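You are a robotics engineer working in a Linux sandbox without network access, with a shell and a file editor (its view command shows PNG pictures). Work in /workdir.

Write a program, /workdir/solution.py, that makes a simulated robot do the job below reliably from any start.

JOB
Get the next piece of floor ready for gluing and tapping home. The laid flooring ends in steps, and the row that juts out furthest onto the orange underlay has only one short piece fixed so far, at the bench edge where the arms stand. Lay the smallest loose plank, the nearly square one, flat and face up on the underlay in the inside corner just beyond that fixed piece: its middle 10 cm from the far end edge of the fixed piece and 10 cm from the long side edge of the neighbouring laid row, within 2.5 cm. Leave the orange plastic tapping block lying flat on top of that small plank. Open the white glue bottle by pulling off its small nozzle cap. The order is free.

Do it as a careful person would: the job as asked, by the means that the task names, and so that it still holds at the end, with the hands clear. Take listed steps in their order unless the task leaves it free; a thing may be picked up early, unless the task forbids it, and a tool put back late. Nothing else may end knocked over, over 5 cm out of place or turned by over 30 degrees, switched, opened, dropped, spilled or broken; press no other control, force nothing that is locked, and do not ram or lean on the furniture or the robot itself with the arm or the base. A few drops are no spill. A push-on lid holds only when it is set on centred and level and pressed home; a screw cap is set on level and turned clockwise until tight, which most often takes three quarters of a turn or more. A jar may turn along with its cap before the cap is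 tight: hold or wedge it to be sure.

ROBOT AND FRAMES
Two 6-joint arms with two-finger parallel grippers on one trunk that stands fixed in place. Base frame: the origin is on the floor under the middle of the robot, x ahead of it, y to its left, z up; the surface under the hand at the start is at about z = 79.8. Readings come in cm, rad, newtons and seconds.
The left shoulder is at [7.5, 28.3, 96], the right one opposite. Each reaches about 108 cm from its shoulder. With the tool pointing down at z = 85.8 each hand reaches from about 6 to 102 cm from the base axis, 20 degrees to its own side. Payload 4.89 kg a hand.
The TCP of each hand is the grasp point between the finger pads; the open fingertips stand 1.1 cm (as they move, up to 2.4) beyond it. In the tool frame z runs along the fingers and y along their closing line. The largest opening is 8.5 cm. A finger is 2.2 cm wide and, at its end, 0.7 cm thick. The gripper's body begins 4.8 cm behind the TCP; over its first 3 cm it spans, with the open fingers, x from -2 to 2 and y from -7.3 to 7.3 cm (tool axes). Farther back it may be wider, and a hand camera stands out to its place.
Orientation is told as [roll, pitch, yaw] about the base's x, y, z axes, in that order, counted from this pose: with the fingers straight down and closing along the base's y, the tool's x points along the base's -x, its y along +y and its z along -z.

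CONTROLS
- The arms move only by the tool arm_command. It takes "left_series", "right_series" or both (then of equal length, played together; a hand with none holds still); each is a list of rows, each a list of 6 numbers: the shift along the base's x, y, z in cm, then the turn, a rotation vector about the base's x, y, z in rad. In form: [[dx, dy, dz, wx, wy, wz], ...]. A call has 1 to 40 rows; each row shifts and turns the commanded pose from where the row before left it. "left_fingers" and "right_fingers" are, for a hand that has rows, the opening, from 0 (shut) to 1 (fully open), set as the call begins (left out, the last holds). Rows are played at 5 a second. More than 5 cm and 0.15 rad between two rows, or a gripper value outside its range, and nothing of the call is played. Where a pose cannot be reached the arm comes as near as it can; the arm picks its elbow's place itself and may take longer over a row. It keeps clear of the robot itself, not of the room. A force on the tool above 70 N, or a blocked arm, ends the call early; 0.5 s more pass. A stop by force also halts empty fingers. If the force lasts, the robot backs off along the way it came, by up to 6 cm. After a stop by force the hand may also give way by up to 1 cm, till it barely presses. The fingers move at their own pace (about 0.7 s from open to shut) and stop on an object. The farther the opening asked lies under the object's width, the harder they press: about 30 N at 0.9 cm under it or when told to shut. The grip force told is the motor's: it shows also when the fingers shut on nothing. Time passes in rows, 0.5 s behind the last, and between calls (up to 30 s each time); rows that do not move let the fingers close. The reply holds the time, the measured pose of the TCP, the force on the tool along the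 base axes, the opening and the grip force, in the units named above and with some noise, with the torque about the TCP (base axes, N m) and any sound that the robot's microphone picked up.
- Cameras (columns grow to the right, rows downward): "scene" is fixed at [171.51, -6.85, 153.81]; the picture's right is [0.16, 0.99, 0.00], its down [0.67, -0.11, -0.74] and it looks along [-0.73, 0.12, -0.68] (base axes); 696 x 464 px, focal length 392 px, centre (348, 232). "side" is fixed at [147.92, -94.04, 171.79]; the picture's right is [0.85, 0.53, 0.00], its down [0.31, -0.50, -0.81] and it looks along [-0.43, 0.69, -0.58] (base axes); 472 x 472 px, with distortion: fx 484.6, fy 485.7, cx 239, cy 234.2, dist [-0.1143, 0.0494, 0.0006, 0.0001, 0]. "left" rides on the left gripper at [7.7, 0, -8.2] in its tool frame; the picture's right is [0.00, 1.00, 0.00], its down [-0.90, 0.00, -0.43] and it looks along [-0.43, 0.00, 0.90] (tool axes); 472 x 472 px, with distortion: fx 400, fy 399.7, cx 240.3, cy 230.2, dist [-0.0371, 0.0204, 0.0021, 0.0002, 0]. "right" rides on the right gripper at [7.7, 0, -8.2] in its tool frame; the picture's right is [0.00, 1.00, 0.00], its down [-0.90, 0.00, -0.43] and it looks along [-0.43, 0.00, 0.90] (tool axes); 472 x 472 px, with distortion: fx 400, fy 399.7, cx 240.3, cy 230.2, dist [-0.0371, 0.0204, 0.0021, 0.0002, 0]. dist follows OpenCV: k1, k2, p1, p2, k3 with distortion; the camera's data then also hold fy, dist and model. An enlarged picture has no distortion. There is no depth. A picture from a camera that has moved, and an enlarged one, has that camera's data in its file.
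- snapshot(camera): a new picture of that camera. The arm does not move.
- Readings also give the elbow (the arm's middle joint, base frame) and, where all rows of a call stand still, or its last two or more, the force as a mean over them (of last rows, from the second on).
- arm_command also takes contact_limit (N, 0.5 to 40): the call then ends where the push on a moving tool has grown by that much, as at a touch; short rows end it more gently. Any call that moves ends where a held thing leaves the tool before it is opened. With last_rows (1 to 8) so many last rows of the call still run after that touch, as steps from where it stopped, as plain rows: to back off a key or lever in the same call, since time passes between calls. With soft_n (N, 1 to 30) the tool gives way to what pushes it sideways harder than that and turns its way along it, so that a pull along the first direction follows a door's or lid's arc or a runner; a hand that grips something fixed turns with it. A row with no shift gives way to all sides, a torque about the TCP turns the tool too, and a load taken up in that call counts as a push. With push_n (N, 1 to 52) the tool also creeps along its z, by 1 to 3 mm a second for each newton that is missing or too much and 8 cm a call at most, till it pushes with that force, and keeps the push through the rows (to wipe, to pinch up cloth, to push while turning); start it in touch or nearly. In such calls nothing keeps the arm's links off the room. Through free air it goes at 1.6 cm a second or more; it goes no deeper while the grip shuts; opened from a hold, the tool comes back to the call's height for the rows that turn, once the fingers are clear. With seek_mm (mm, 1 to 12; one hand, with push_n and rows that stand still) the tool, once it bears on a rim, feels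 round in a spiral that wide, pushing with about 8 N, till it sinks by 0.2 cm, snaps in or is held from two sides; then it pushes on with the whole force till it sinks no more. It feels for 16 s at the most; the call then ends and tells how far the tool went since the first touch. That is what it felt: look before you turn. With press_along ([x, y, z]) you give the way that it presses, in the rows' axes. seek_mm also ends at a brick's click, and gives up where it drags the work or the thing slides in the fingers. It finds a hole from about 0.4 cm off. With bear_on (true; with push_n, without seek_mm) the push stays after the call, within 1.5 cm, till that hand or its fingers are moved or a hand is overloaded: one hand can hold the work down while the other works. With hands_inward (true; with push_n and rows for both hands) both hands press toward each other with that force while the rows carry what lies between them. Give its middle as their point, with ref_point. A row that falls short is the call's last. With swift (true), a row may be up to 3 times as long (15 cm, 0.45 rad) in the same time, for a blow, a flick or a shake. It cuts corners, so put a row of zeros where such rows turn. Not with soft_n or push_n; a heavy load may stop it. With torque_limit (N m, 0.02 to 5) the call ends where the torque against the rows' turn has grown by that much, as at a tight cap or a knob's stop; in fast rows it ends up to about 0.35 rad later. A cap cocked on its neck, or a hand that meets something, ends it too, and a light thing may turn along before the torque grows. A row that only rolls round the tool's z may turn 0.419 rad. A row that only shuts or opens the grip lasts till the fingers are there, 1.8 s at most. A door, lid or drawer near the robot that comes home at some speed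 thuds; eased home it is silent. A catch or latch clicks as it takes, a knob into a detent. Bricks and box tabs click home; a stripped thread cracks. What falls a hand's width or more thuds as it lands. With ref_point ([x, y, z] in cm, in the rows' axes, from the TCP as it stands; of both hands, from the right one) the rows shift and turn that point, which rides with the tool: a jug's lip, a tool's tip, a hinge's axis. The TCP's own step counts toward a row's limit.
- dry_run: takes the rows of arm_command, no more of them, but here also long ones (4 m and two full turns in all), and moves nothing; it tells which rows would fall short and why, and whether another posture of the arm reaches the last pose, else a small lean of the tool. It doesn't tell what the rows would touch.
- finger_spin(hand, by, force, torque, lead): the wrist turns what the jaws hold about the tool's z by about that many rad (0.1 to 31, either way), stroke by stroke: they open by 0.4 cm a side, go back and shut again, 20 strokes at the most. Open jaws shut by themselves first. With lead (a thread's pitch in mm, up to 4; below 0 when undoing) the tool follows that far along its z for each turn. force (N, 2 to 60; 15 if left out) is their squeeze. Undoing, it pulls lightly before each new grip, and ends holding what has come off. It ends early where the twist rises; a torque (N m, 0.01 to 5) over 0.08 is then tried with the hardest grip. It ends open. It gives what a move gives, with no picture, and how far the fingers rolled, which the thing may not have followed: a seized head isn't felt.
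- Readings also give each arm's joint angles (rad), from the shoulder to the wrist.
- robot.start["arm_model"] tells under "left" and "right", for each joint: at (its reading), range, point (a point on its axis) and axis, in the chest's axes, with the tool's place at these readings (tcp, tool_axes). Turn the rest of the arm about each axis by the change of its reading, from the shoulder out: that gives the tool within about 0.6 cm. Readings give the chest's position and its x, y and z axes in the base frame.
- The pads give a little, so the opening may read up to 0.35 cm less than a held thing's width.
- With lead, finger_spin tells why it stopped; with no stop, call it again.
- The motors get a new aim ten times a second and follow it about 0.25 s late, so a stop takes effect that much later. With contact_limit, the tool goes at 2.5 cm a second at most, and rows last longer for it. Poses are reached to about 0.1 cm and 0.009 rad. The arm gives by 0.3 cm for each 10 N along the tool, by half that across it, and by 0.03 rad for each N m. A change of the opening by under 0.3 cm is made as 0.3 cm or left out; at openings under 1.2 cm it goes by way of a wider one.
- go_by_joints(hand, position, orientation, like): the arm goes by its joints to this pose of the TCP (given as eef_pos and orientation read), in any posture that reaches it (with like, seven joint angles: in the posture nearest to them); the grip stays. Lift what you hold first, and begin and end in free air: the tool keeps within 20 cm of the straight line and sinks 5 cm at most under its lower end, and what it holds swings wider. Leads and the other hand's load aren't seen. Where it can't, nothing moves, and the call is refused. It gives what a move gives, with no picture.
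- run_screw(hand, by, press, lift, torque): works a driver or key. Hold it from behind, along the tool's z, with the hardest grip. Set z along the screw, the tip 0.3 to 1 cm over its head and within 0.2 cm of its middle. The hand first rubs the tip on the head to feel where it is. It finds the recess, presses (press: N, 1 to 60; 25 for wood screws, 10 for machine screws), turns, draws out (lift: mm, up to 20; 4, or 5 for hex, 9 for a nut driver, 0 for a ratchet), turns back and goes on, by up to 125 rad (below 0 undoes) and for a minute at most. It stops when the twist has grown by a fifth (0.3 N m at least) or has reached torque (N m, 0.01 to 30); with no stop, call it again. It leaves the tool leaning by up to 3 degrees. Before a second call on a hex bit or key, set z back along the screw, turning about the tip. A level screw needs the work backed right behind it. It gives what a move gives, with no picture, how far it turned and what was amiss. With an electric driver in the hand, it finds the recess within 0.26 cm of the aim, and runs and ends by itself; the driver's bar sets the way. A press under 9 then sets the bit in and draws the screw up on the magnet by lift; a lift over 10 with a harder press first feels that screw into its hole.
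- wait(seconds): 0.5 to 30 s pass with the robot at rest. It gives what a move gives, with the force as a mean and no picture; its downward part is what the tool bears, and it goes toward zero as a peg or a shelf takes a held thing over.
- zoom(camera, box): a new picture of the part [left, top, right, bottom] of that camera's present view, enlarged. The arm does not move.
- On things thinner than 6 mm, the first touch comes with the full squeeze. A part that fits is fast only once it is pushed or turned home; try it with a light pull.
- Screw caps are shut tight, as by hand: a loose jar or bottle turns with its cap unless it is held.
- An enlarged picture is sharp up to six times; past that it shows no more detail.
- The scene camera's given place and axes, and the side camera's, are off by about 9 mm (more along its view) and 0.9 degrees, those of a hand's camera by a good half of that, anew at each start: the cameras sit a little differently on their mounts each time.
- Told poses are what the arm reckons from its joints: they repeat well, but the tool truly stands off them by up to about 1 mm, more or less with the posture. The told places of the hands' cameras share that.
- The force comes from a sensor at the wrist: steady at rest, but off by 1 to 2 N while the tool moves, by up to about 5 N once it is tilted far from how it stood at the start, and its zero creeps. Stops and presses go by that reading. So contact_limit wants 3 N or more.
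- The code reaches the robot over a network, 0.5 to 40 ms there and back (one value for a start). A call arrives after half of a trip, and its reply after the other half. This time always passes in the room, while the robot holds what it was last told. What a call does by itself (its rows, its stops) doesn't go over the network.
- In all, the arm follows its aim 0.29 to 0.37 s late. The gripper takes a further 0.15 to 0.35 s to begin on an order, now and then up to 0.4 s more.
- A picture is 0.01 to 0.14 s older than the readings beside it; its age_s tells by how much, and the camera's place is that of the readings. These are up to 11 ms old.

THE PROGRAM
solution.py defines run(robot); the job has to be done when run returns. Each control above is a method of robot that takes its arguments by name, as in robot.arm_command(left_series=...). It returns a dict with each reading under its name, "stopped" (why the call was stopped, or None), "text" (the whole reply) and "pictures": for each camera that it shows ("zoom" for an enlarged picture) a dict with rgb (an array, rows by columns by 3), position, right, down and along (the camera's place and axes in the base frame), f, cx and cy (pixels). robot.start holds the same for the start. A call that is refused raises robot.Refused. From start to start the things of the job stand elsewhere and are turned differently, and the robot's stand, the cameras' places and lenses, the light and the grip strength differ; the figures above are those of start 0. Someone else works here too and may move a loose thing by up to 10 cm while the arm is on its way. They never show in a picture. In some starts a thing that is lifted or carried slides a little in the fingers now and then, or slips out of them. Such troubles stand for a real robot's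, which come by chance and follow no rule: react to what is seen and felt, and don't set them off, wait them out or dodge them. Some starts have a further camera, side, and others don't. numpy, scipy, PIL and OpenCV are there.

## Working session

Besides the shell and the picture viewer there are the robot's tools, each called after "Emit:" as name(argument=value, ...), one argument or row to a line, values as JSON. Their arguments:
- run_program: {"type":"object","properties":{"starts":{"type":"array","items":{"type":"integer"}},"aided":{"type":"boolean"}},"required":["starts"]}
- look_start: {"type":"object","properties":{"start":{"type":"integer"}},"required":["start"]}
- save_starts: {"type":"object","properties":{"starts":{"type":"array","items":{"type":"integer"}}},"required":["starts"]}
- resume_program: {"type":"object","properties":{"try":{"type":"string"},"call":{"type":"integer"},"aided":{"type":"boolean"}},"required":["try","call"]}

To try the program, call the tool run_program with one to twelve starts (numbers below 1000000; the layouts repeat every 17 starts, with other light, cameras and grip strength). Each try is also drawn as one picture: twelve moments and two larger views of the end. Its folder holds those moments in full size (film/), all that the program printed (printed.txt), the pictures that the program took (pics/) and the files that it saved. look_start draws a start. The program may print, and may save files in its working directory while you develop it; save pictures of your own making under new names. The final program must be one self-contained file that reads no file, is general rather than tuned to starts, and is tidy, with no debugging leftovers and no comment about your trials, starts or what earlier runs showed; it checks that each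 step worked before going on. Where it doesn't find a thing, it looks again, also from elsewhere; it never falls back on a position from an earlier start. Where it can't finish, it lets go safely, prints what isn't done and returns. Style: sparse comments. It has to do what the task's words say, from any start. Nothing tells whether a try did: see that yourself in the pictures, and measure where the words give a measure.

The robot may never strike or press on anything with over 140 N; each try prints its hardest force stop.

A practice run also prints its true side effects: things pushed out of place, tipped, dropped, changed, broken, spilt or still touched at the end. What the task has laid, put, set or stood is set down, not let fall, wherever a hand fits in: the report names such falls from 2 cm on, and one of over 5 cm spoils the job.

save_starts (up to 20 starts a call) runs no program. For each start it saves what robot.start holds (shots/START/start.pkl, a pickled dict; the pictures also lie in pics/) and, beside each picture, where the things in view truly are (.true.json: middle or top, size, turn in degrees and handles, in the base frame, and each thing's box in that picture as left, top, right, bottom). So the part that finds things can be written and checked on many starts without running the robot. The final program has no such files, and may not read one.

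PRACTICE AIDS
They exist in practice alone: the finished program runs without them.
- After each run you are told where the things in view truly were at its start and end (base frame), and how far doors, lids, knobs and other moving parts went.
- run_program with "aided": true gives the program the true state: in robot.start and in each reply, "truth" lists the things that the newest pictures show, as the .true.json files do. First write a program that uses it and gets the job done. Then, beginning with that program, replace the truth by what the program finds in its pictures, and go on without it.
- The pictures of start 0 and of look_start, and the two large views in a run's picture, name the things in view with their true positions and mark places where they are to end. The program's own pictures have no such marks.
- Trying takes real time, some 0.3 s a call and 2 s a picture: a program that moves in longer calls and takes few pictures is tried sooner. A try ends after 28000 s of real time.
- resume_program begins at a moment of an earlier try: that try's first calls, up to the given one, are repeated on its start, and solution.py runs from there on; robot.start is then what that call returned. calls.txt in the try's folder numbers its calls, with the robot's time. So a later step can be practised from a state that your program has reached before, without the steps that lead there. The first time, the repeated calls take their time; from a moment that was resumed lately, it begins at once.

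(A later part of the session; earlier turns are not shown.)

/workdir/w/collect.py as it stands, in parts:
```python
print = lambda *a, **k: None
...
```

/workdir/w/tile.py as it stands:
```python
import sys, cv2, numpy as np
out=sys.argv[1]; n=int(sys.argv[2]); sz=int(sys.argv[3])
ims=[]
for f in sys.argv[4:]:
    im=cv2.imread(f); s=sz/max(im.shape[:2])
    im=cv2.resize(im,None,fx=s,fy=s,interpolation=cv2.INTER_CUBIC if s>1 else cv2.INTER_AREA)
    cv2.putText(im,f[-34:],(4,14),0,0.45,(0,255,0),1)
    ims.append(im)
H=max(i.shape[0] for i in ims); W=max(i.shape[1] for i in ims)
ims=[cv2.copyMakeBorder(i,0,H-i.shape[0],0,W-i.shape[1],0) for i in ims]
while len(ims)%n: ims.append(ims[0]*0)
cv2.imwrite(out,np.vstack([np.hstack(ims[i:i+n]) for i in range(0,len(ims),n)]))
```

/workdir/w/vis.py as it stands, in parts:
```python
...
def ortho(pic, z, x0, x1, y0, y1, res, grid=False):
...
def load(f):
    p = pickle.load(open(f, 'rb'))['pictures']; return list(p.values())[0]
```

View /workdir/w/t.png

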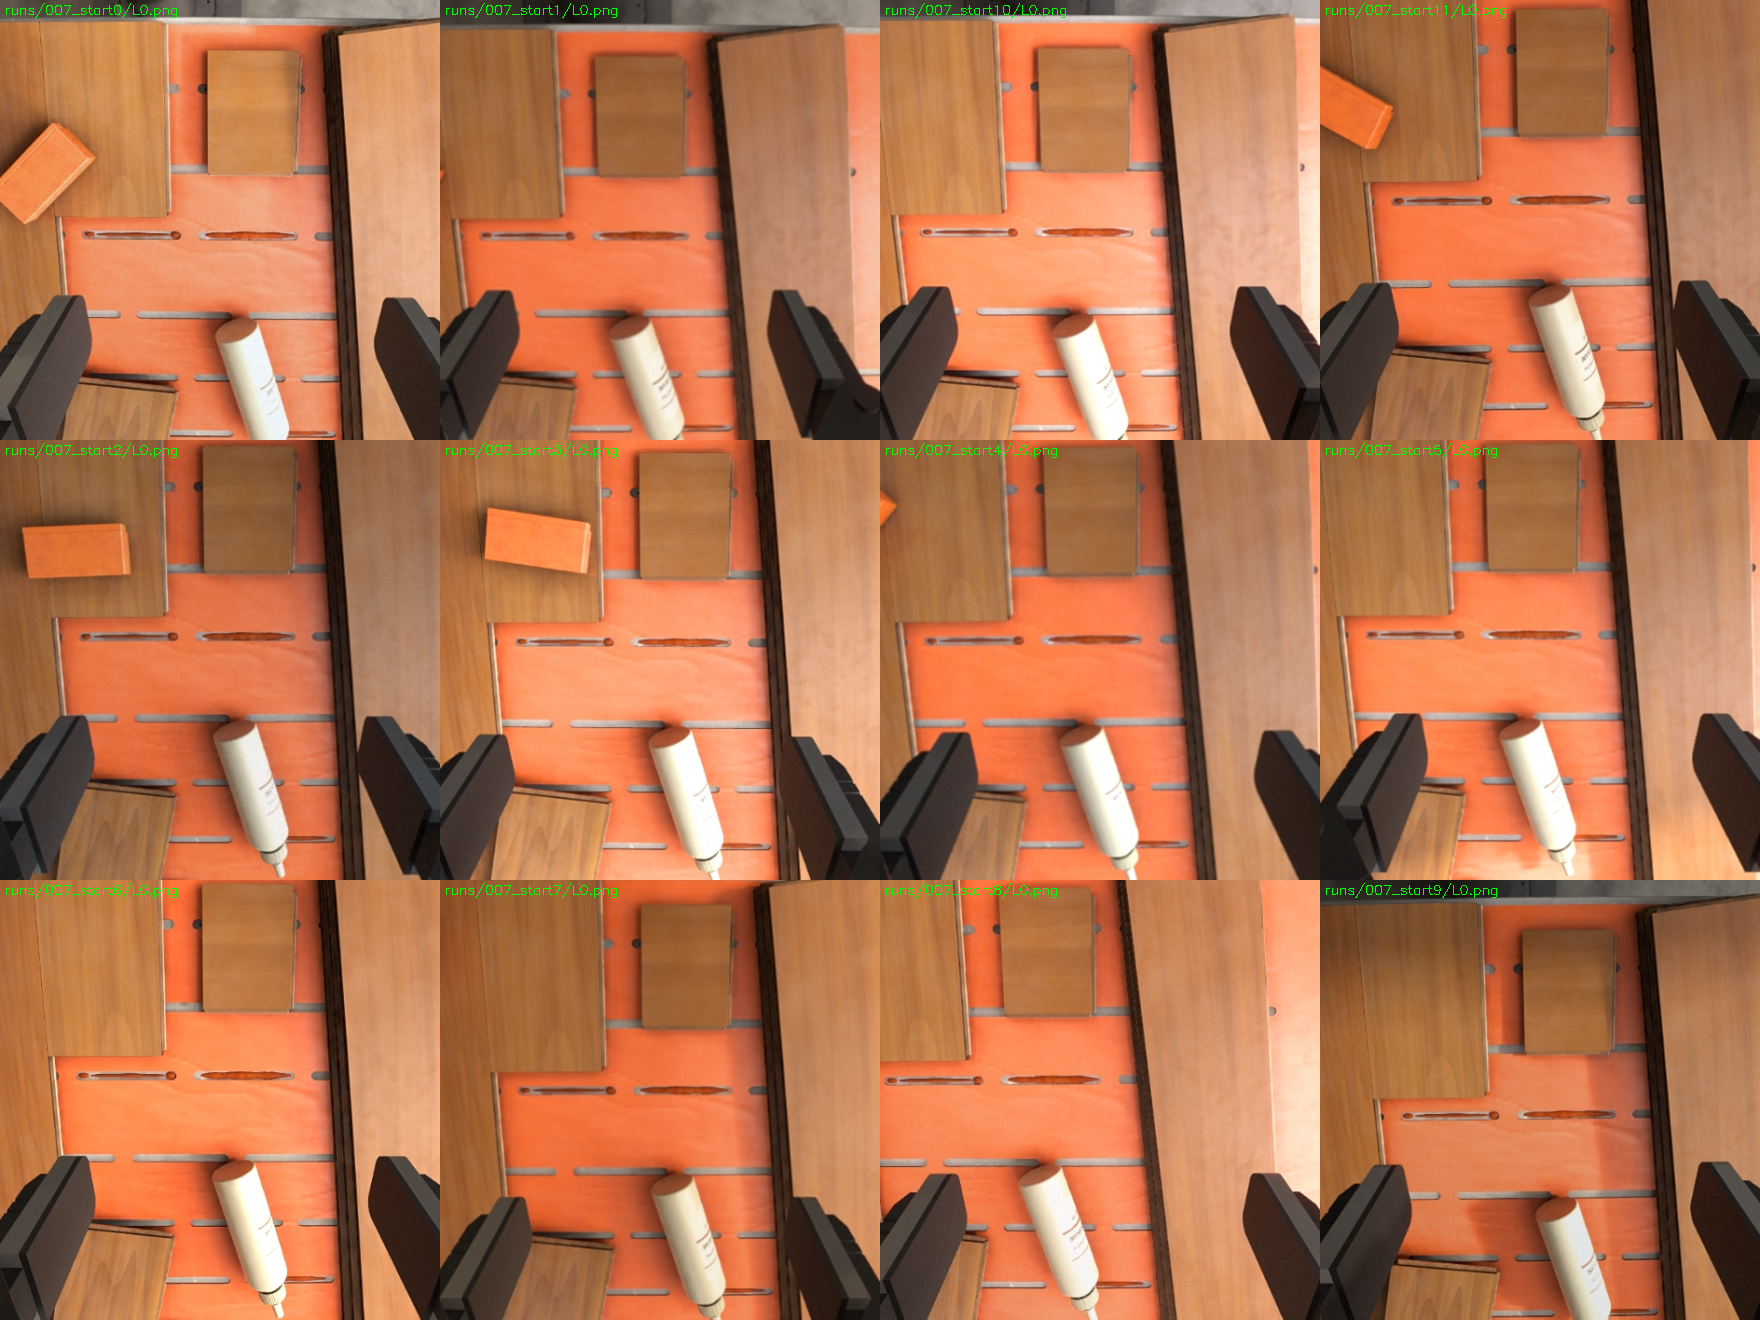

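View /workdir/w/t2.png

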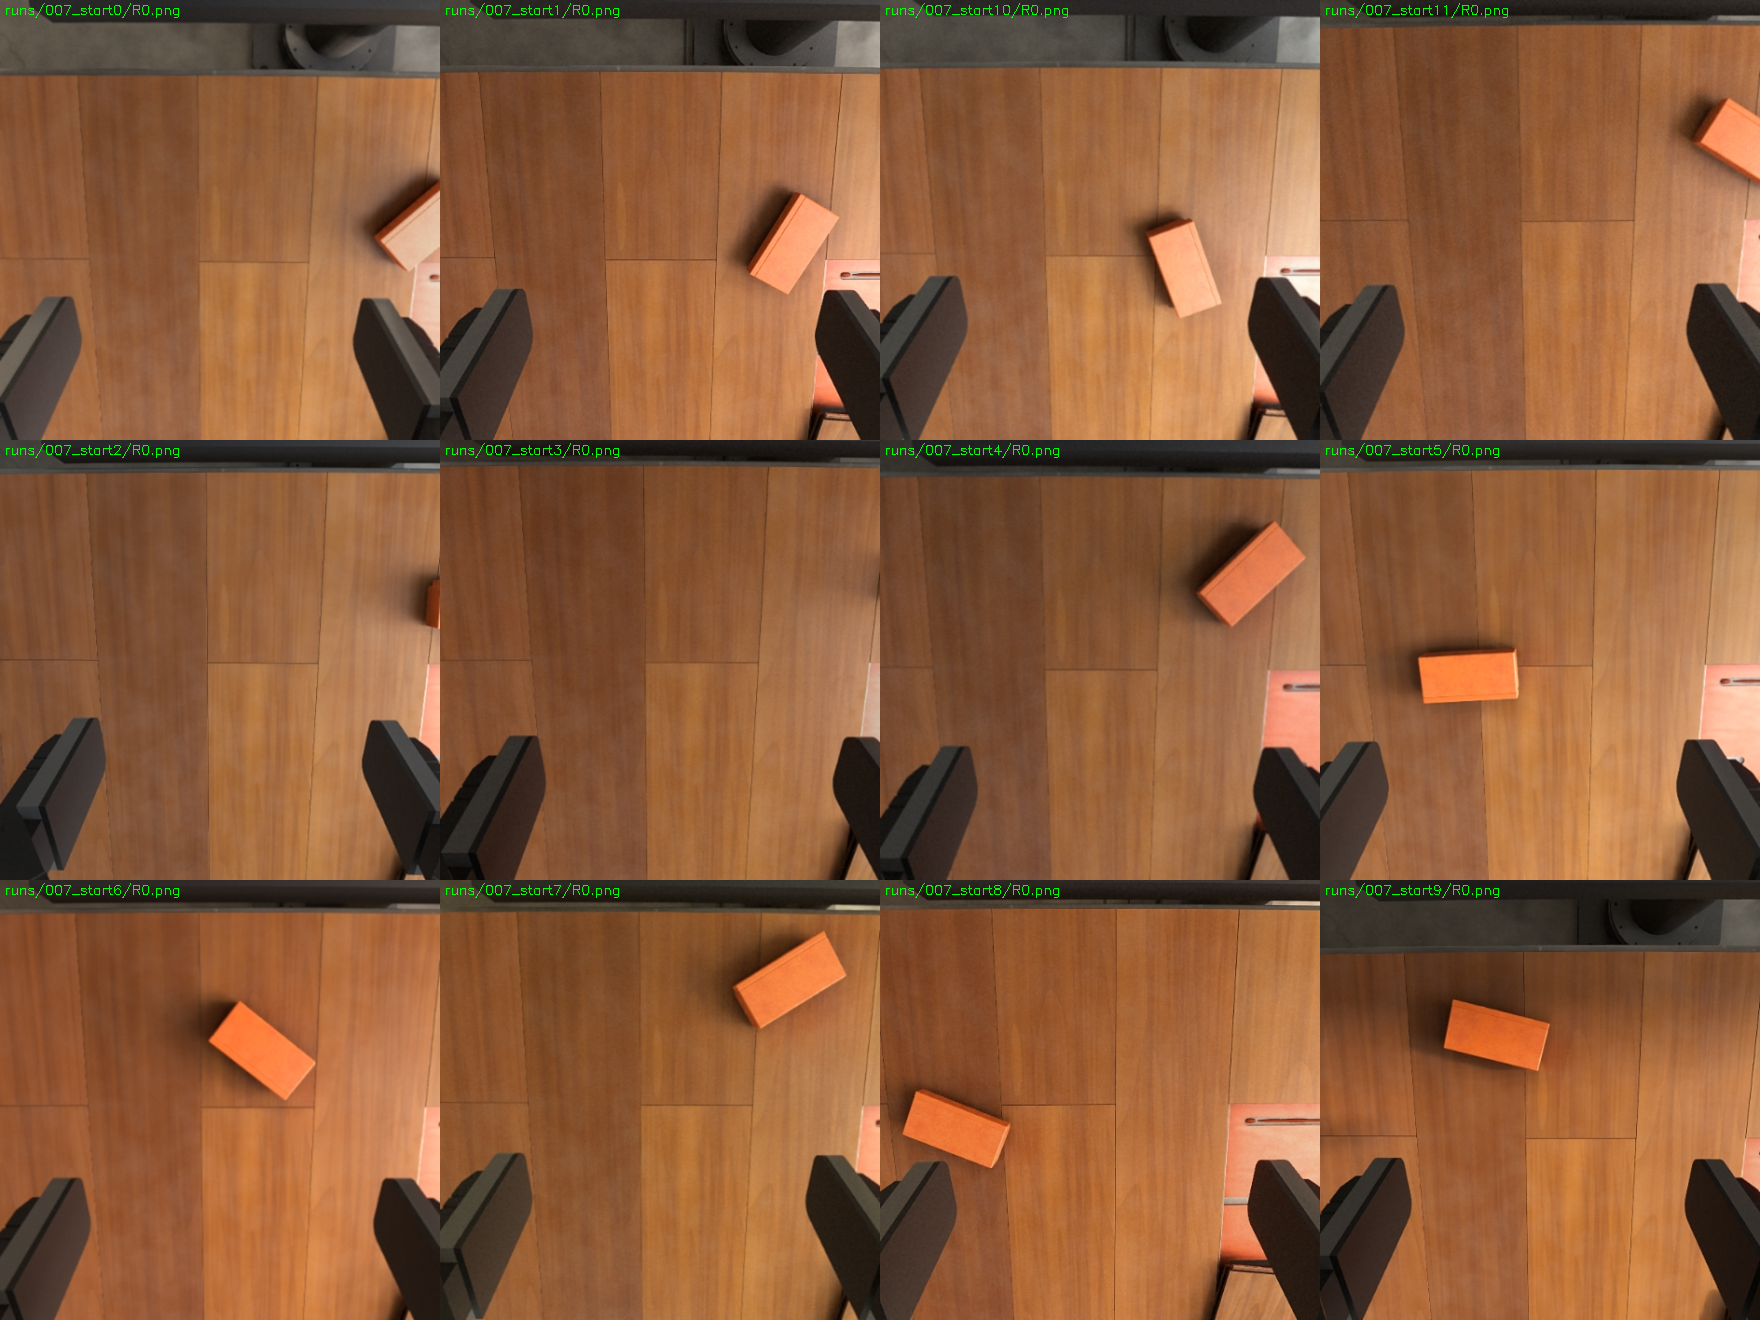

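Emit:
run_program(
  starts=[12,13,14,15,16,17,19,20,28,32],
  aided=true,
)

```text
start 12: the program ran to its end; ended at 21 s after 19 calls; force stops 0; side effects: none; picture: runs/008_start12/film.png
truly, at the start (base frame, cm): short plank middle [30.3, 11.2, 79.0], turned 180.0 degrees; next row top [89.8, -6.0, 78.3], turned -90.0 degrees; tapping block middle [52.7, -45.7, 81.3], turned -151.0 degrees; floor glue bottle middle [70.0, 12.8, 81.3], turned -73.0 degrees; full plank middle [65.5, 34.2, 82.0], turned -82.0 degrees; full plank middle [65.1, 33.3, 80.5], turned -83.0 degrees; full plank middle [64.7, 32.4, 79.0], turned -84.0 degrees; nozzle cap middle [80.7, 16.1, 81.3], turned -73.0 degrees
truly, at the end (base frame, cm): short plank middle [30.3, 11.2, 79.0], turned 180.0 degrees; next row top [89.8, -6.0, 78.3], turned -90.0 degrees; tapping block middle [52.7, -45.7, 81.3], turned -151.0 degrees; floor glue bottle middle [70.0, 12.8, 81.3], turned -73.0 degrees; full plank middle [65.5, 34.2, 82.0], turned -82.0 degrees; full plank middle [65.1, 33.3, 80.5], turned -83.0 degrees; full plank middle [64.7, 32.4, 79.0], turned -84.0 degrees; nozzle cap middle [80.7, 16.1, 81.3], turned -73.0 degrees

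start 13: the program ran to its end; ended at 21 s after 19 calls; force stops 0; side effects: none; picture: runs/008_start13/film.png
truly, at the start (base frame, cm): short plank middle [30.3, 16.2, 79.0], turned 180.0 degrees; next row top [89.8, -1.0, 78.3], turned -90.0 degrees; tapping block middle [31.2, -15.3, 81.3], turned 35.0 degrees; floor glue bottle middle [70.0, 17.8, 81.3], turned -73.0 degrees; full plank middle [65.5, 39.2, 82.0], turned -82.0 degrees; full plank middle [65.1, 38.3, 80.5], turned -83.0 degrees; full plank middle [64.7, 37.4, 79.0], turned -84.0 degrees; nozzle cap middle [80.7, 21.1, 81.3], turned -73.0 degrees
truly, at the end (base frame, cm): short plank middle [30.3, 16.2, 79.0], turned 180.0 degrees; next row top [89.8, -1.0, 78.3], turned -90.0 degrees; tapping block middle [31.2, -15.3, 81.3], turned 35.0 degrees; floor glue bottle middle [70.0, 17.8, 81.3], turned -73.0 degrees; full plank middle [65.5, 39.2, 82.0], turned -82.0 degrees; full plank middle [65.1, 38.3, 80.5], turned -83.0 degrees; full plank middle [64.7, 37.4, 79.0], turned -84.0 degrees; nozzle cap middle [80.7, 21.1, 81.3], turned -73.0 degrees

start 14: the program ran to its end; ended at 21 s after 19 calls; force stops 0; side effects: none; picture: runs/008_start14/film.png
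truly, at the start (base frame, cm): short plank middle [30.3, 11.2, 79.0], turned 180.0 degrees; next row top [89.8, -6.0, 78.3], turned -90.0 degrees; tapping block middle [27.5, -21.0, 81.3], turned 134.0 degrees; floor glue bottle middle [70.0, 12.8, 81.3], turned -73.0 degrees; full plank middle [65.5, 34.2, 82.0], turned -82.0 degrees; full plank middle [65.1, 33.3, 80.5], turned -83.0 degrees; full plank middle [64.7, 32.4, 79.0], turned -84.0 degrees; nozzle cap middle [80.7, 16.1, 81.3], turned -73.0 degrees
truly, at the end (base frame, cm): short plank middle [30.3, 11.2, 79.0], turned 180.0 degrees; next row top [89.8, -6.0, 78.3], turned -90.0 degrees; tapping block middle [27.5, -21.0, 81.3], turned 134.0 degrees; floor glue bottle middle [70.0, 12.8, 81.3], turned -73.0 degrees; full plank middle [65.5, 34.2, 82.0], turned -82.0 degrees; full plank middle [65.1, 33.3, 80.5], turned -83.0 degrees; full plank middle [64.7, 32.4, 79.0], turned -84.0 degrees; nozzle cap middle [80.7, 16.1, 81.3], turned -73.0 degrees

start 15: the program ran to its end; ended at 21 s after 19 calls; force stops 0; side effects: none; picture: runs/008_start15/film.png
truly, at the start (base frame, cm): short plank middle [30.3, 11.2, 79.0], turned 180.0 degrees; next row top [89.8, -6.0, 78.3], turned -90.0 degrees; tapping block middle [28.3, -10.7, 81.3], turned 125.0 degrees; floor glue bottle middle [70.0, 12.8, 81.3], turned -73.0 degrees; full plank middle [65.5, 34.2, 82.0], turned -82.0 degrees; full plank middle [65.1, 33.3, 80.5], turned -83.0 degrees; full plank middle [64.7, 32.4, 79.0], turned -84.0 degrees; nozzle cap middle [80.7, 16.1, 81.3], turned -73.0 degrees
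truly, at the end (base frame, cm): short plank middle [30.3, 11.2, 79.0], turned 180.0 degrees; next row top [89.8, -6.0, 78.3], turned -90.0 degrees; tapping block middle [28.3, -10.7, 81.3], turned 125.0 degrees; floor glue bottle middle [70.0, 12.8, 81.3], turned -73.0 degrees; full plank middle [65.5, 34.2, 82.0], turned -82.0 degrees; full plank middle [65.1, 33.3, 80.5], turned -83.0 degrees; full plank middle [64.7, 32.4, 79.0], turned -84.0 degrees; nozzle cap middle [80.7, 16.1, 81.3], turned -73.0 degrees

start 16: the program ran to its end; ended at 21 s after 19 calls; force stops 0; side effects: none; picture: runs/008_start16/film.png
truly, at the start (base frame, cm): short plank middle [35.3, 11.2, 79.0], turned 180.0 degrees; next row top [94.8, -6.0, 78.3], turned -90.0 degrees; tapping block middle [46.5, -41.3, 81.3], turned 172.0 degrees; floor glue bottle middle [75.0, 12.8, 81.3], turned -73.0 degrees; full plank middle [70.5, 34.2, 82.0], turned -82.0 degrees; full plank middle [70.1, 33.3, 80.5], turned -83.0 degrees; full plank middle [69.7, 32.4, 79.0], turned -84.0 degrees; nozzle cap middle [85.7, 16.1, 81.3], turned -73.0 degrees
truly, at the end (base frame, cm): short plank middle [35.3, 11.2, 79.0], turned 180.0 degrees; next row top [94.8, -6.0, 78.3], turned -90.0 degrees; tapping block middle [46.5, -41.3, 81.3], turned 172.0 degrees; floor glue bottle middle [75.0, 12.8, 81.3], turned -73.0 degrees; full plank middle [70.5, 34.2, 82.0], turned -82.0 degrees; full plank middle [70.1, 33.3, 80.5], turned -83.0 degrees; full plank middle [69.7, 32.4, 79.0], turned -84.0 degrees; nozzle cap middle [85.7, 16.1, 81.3], turned -73.0 degrees

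start 17: the program ran to its end; ended at 22 s after 19 calls; force stops 0; side effects: none; picture: runs/008_start17/film.png
truly, at the start (base frame, cm): short plank middle [35.3, 21.2, 79.0], turned 180.0 degrees; next row top [94.8, 4.0, 78.3], turned -90.0 degrees; tapping block middle [42.6, -5.3, 81.3], turned -137.0 degrees; floor glue bottle middle [75.0, 22.8, 81.3], turned -73.0 degrees; full plank middle [70.5, 44.2, 82.0], turned -82.0 degrees; full plank middle [70.1, 43.3, 80.5], turned -83.0 degrees; full plank middle [69.7, 42.4, 79.0], turned -84.0 degrees; nozzle cap middle [85.7, 26.1, 81.3], turned -73.0 degrees
truly, at the end (base frame, cm): short plank middle [35.3, 21.2, 79.0], turned 180.0 degrees; next row top [94.8, 4.0, 78.3], turned -90.0 degrees; tapping block middle [42.6, -5.3, 81.3], turned -137.0 degrees; floor glue bottle middle [75.0, 22.8, 81.3], turned -73.0 degrees; full plank middle [70.5, 44.2, 82.0], turned -82.0 degrees; full plank middle [70.1, 43.3, 80.5], turned -83.0 degrees; full plank middle [69.7, 42.4, 79.0], turned -84.0 degrees; nozzle cap middle [85.7, 26.1, 81.3], turned -73.0 degrees

start 19: the program ran to its end; ended at 20 s after 19 calls; force stops 0; side effects: none; picture: runs/008_start19/film.png
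truly, at the start (base frame, cm): short plank middle [30.3, 21.2, 79.0], turned 180.0 degrees; next row top [89.8, 4.0, 78.3], turned -90.0 degrees; tapping block middle [35.1, -0.1, 81.3], turned -178.0 degrees; floor glue bottle middle [70.0, 22.8, 81.3], turned -73.0 degrees; full plank middle [65.5, 44.2, 82.0], turned -82.0 degrees; full plank middle [65.1, 43.3, 80.5], turned -83.0 degrees; full plank middle [64.7, 42.4, 79.0], turned -84.0 degrees; nozzle cap middle [80.7, 26.1, 81.3], turned -73.0 degrees
truly, at the end (base frame, cm): short plank middle [30.3, 21.2, 79.0], turned 180.0 degrees; next row top [89.8, 4.0, 78.3], turned -90.0 degrees; tapping block middle [35.1, -0.1, 81.3], turned -178.0 degrees; floor glue bottle middle [70.0, 22.8, 81.3], turned -73.0 degrees; full plank middle [65.5, 44.2, 82.0], turned -82.0 degrees; full plank middle [65.1, 43.3, 80.5], turned -83.0 degrees; full plank middle [64.7, 42.4, 79.0], turned -84.0 degrees; nozzle cap middle [80.7, 26.1, 81.3], turned -73.0 degrees

start 20: the program ran to its end; ended at 20 s after 19 calls; force stops 0; side effects: none; picture: runs/008_start20/film.png
truly, at the start (base frame, cm): short plank middle [30.3, 21.2, 79.0], turned 180.0 degrees; next row top [89.8, 4.0, 78.3], turned -90.0 degrees; tapping block middle [33.3, 3.1, 81.3], turned 172.0 degrees; floor glue bottle middle [70.0, 22.8, 81.3], turned -73.0 degrees; full plank middle [65.5, 44.2, 82.0], turned -82.0 degrees; full plank middle [65.1, 43.3, 80.5], turned -83.0 degrees; full plank middle [64.7, 42.4, 79.0], turned -84.0 degrees; nozzle cap middle [80.7, 26.1, 81.3], turned -73.0 degrees
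truly, at the end (base frame, cm): short plank middle [30.3, 21.2, 79.0], turned 180.0 degrees; next row top [89.8, 4.0, 78.3], turned -90.0 degrees; tapping block middle [33.3, 3.1, 81.3], turned 172.0 degrees; floor glue bottle middle [70.0, 22.8, 81.3], turned -73.0 degrees; full plank middle [65.5, 44.2, 82.0], turned -82.0 degrees; full plank middle [65.1, 43.3, 80.5], turned -83.0 degrees; full plank middle [64.7, 42.4, 79.0], turned -84.0 degrees; nozzle cap middle [80.7, 26.1, 81.3], turned -73.0 degrees

start 28: the program ran to its end; ended at 20 s after 19 calls; force stops 0; side effects: none; picture: runs/008_start28/film.png
truly, at the start (base frame, cm): short plank middle [30.3, 21.2, 79.0], turned 180.0 degrees; next row top [89.8, 4.0, 78.3], turned -90.0 degrees; tapping block middle [33.6, -6.5, 81.3], turned 150.0 degrees; floor glue bottle middle [70.0, 22.8, 81.3], turned -73.0 degrees; full plank middle [65.5, 44.2, 82.0], turned -82.0 degrees; full plank middle [65.1, 43.3, 80.5], turned -83.0 degrees; full plank middle [64.7, 42.4, 79.0], turned -84.0 degrees; nozzle cap middle [80.7, 26.1, 81.3], turned -73.0 degrees
truly, at the end (base frame, cm): short plank middle [30.3, 21.2, 79.0], turned 180.0 degrees; next row top [89.8, 4.0, 78.3], turned -90.0 degrees; tapping block middle [33.6, -6.5, 81.3], turned 150.0 degrees; floor glue bottle middle [70.0, 22.8, 81.3], turned -73.0 degrees; full plank middle [65.5, 44.2, 82.0], turned -82.0 degrees; full plank middle [65.1, 43.3, 80.5], turned -83.0 degrees; full plank middle [64.7, 42.4, 79.0], turned -84.0 degrees; nozzle cap middle [80.7, 26.1, 81.3], turned -73.0 degrees

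start 32: the program ran to its end; ended at 23 s after 19 calls; force stops 0; side effects: none; picture: runs/008_start32/film.png
truly, at the start (base frame, cm): short plank middle [30.3, 11.3, 79.0], turned 180.0 degrees; next row top [89.8, -6.0, 78.3], turned -90.0 degrees; tapping block middle [28.3, -10.7, 81.3], turned 125.0 degrees; floor glue bottle middle [70.0, 12.8, 81.3], turned -73.0 degrees; full plank middle [65.5, 34.2, 82.0], turned -82.0 degrees; full plank middle [65.1, 33.3, 80.5], turned -83.0 degrees; full plank middle [64.7, 32.4, 79.0], turned -83.0 degrees; nozzle cap middle [80.7, 16.1, 81.3], turned -73.0 degrees
truly, at the end (base frame, cm): short plank middle [30.3, 11.3, 79.0], turned 180.0 degrees; next row top [89.8, -6.0, 78.3], turned -90.0 degrees; tapping block middle [28.3, -10.7, 81.3], turned 125.0 degrees; floor glue bottle middle [70.0, 12.8, 81.3], turned -73.0 degrees; full plank middle [65.5, 34.2, 82.0], turned -82.0 degrees; full plank middle [65.1, 33.3, 80.5], turned -83.0 degrees; full plank middle [64.7, 32.4, 79.0], turned -83.0 degrees; nozzle cap middle [80.7, 16.1, 81.3], turned -73.0 degrees
```

```bash
cd /workdir; python3 w/tile.py w/t.png 6 300 runs/00[78]_start{0,2,5,8,10,12,14,15,17,19,28,32}/L[45].png 2>/dev/null; ls runs/00[78]_start{0,2,5,8,10,12,14,15,17,19,28,32}/L[45].png 2>/dev/null > w/l.txt;  python3 w/tile.py w/t.png 6 300 $(cat w/l.txt); python3 -c "
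import cv2,numpy as np
a=cv2.imread('runs/007_start5/R0.png')[280:]; b=cv2.imread('runs/007_start2/L3.png')[280:]
cv2.imwrite('w/t2.png',cv2.resize(np.vstack([a,b]),None,fx=3,fy=3,interpolation=cv2.INTER_CUBIC))"
```

```text
(no output)
```

View /workdir/w/t.png

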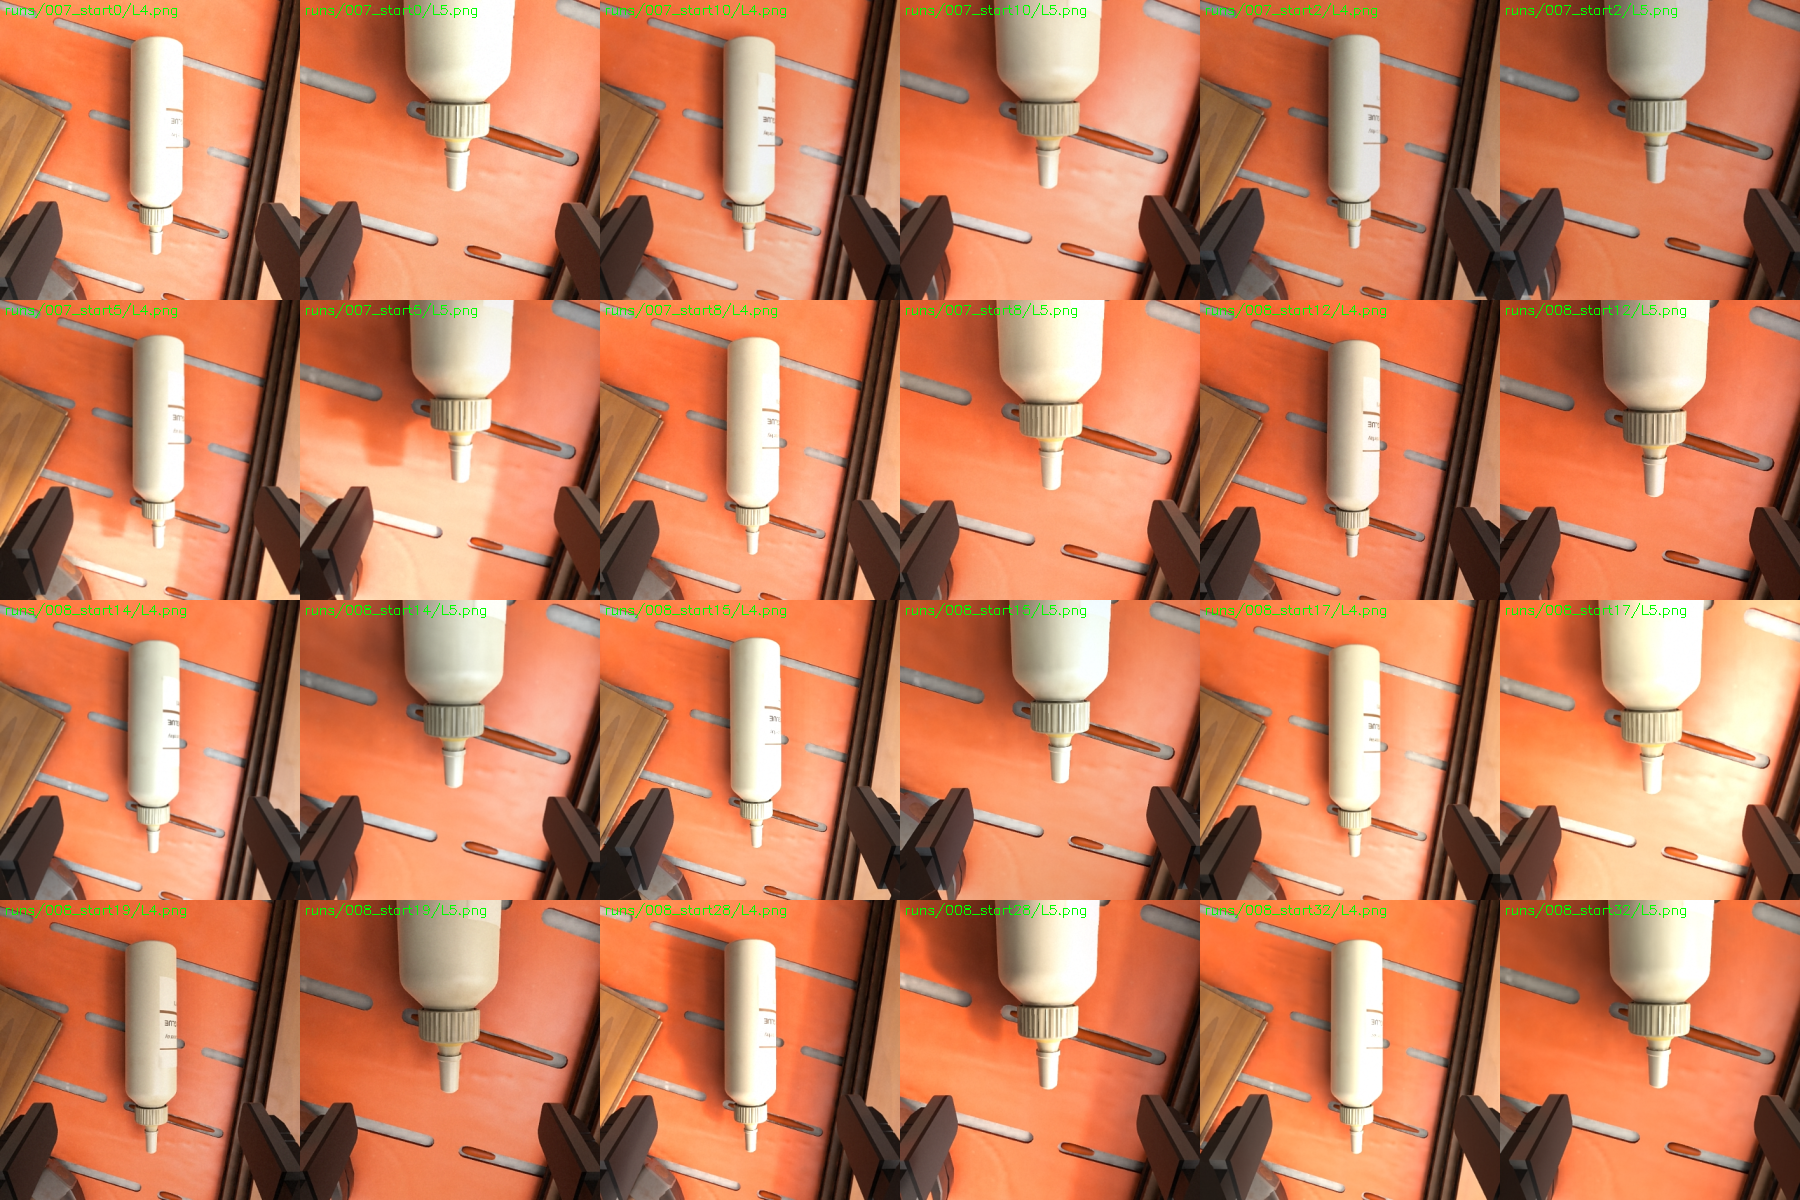

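View /workdir/w/t2.png

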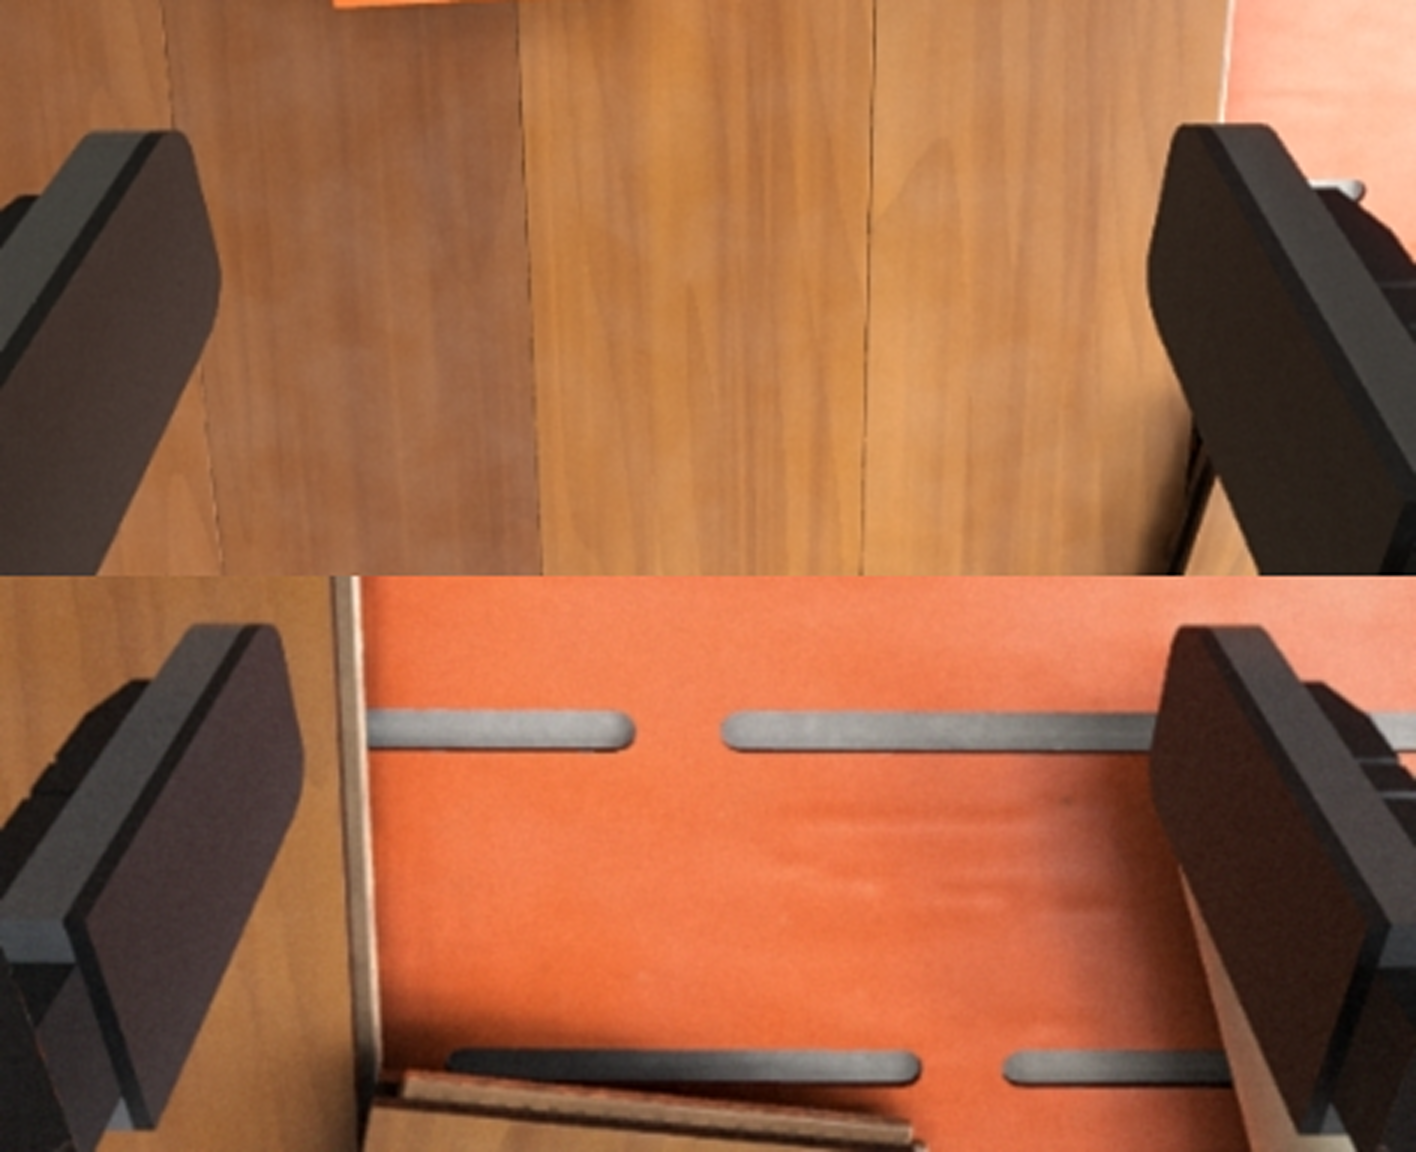

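```bash
cd /workdir; python3 - <<'E'
import sys; sys.path.insert(0,'w')
from vis import *
import glob
from scipy.spatial.transform import Rotation as Rot
for d in sorted(glob.glob('runs/00[78]_start*'))[:5]:
    s=pickle.load(open(d+'/start.pkl','rb'))
    for h in ('left','right'):
        p=s['pictures'][h]; R=Rot.from_euler('xyz',s[h+'_orientation']).as_matrix()@np.diag([-1,1,-1])
        print(d[-8:],h,np.round(R.T@(p['position']-s[h+'_eef_pos']),2),np.round(R.T@p['along'],3),p['f'],p['cx'],p['cy'],p['rgb'].shape)
r=pickle.load(open('runs/007_start0/L0.pkl','rb')); print(list(r.keys()))
ims=[]
for d,n in (('runs/007_start2','L4'),('runs/007_start2','L5')):
    p=load(f'{d}/{n}.pkl'); c=np.array([70,22.8,81.3]); a=np.radians(17); M=Rot.from_euler('z',-a).as_matrix()
    q=dict(p,position=M@(p['position']-c),right=M@p['right'],down=M@p['down'],along=M@p['along'])
    print(q['position'])
    ims.append(ortho(q,0,-13,14,-5,5,.025,1).transpose(1,0,2))
cv2.imwrite('w/t.png',np.vstack(ims)[:,:,::-1])
E
```

```text
7_start0 left [ 7.55 -0.04 -8.13] [-0.431  0.     0.902] 400.0 240.3 230.2 (472, 472, 3)
7_start0 right [ 7.66  0.01 -8.19] [-0.43   0.     0.903] 400.0 240.3 230.2 (472, 472, 3)
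7_start1 left [ 7.52  0.15 -8.14] [-0.431 -0.001  0.903] 400.0 240.3 230.2 (472, 472, 3)
7_start1 right [ 7.71  0.   -8.15] [-0.431 -0.     0.902] 400.0 240.3 230.2 (472, 472, 3)
_start10 left [ 7.8   0.11 -8.12] [-0.431 -0.001  0.902] 400.0 240.3 230.2 (472, 472, 3)
_start10 right [ 7.68 -0.   -8.18] [-0.431 -0.002  0.903] 400.0 240.3 230.2 (472, 472, 3)
_start11 left [ 7.8  -0.02 -8.13] [-0.432 -0.001  0.902] 400.0 240.3 230.2 (472, 472, 3)
_start11 right [ 7.69 -0.01 -8.17] [-0.431 -0.001  0.902] 400.0 240.3 230.2 (472, 472, 3)
7_start2 left [ 7.58  0.13 -8.15] [-0.431  0.     0.902] 400.0 240.3 230.2 (472, 472, 3)
7_start2 right [ 7.69  0.02 -8.16] [-0.43  -0.001  0.903] 400.0 240.3 230.2 (472, 472, 3)
['stopped', 'text', 'taken', 'truth', 'pictures']
[ 0.12170006  0.19284474 30.34      ]
[ 5.75086062e+00 -1.45238596e-03  1.66300000e+01]
```

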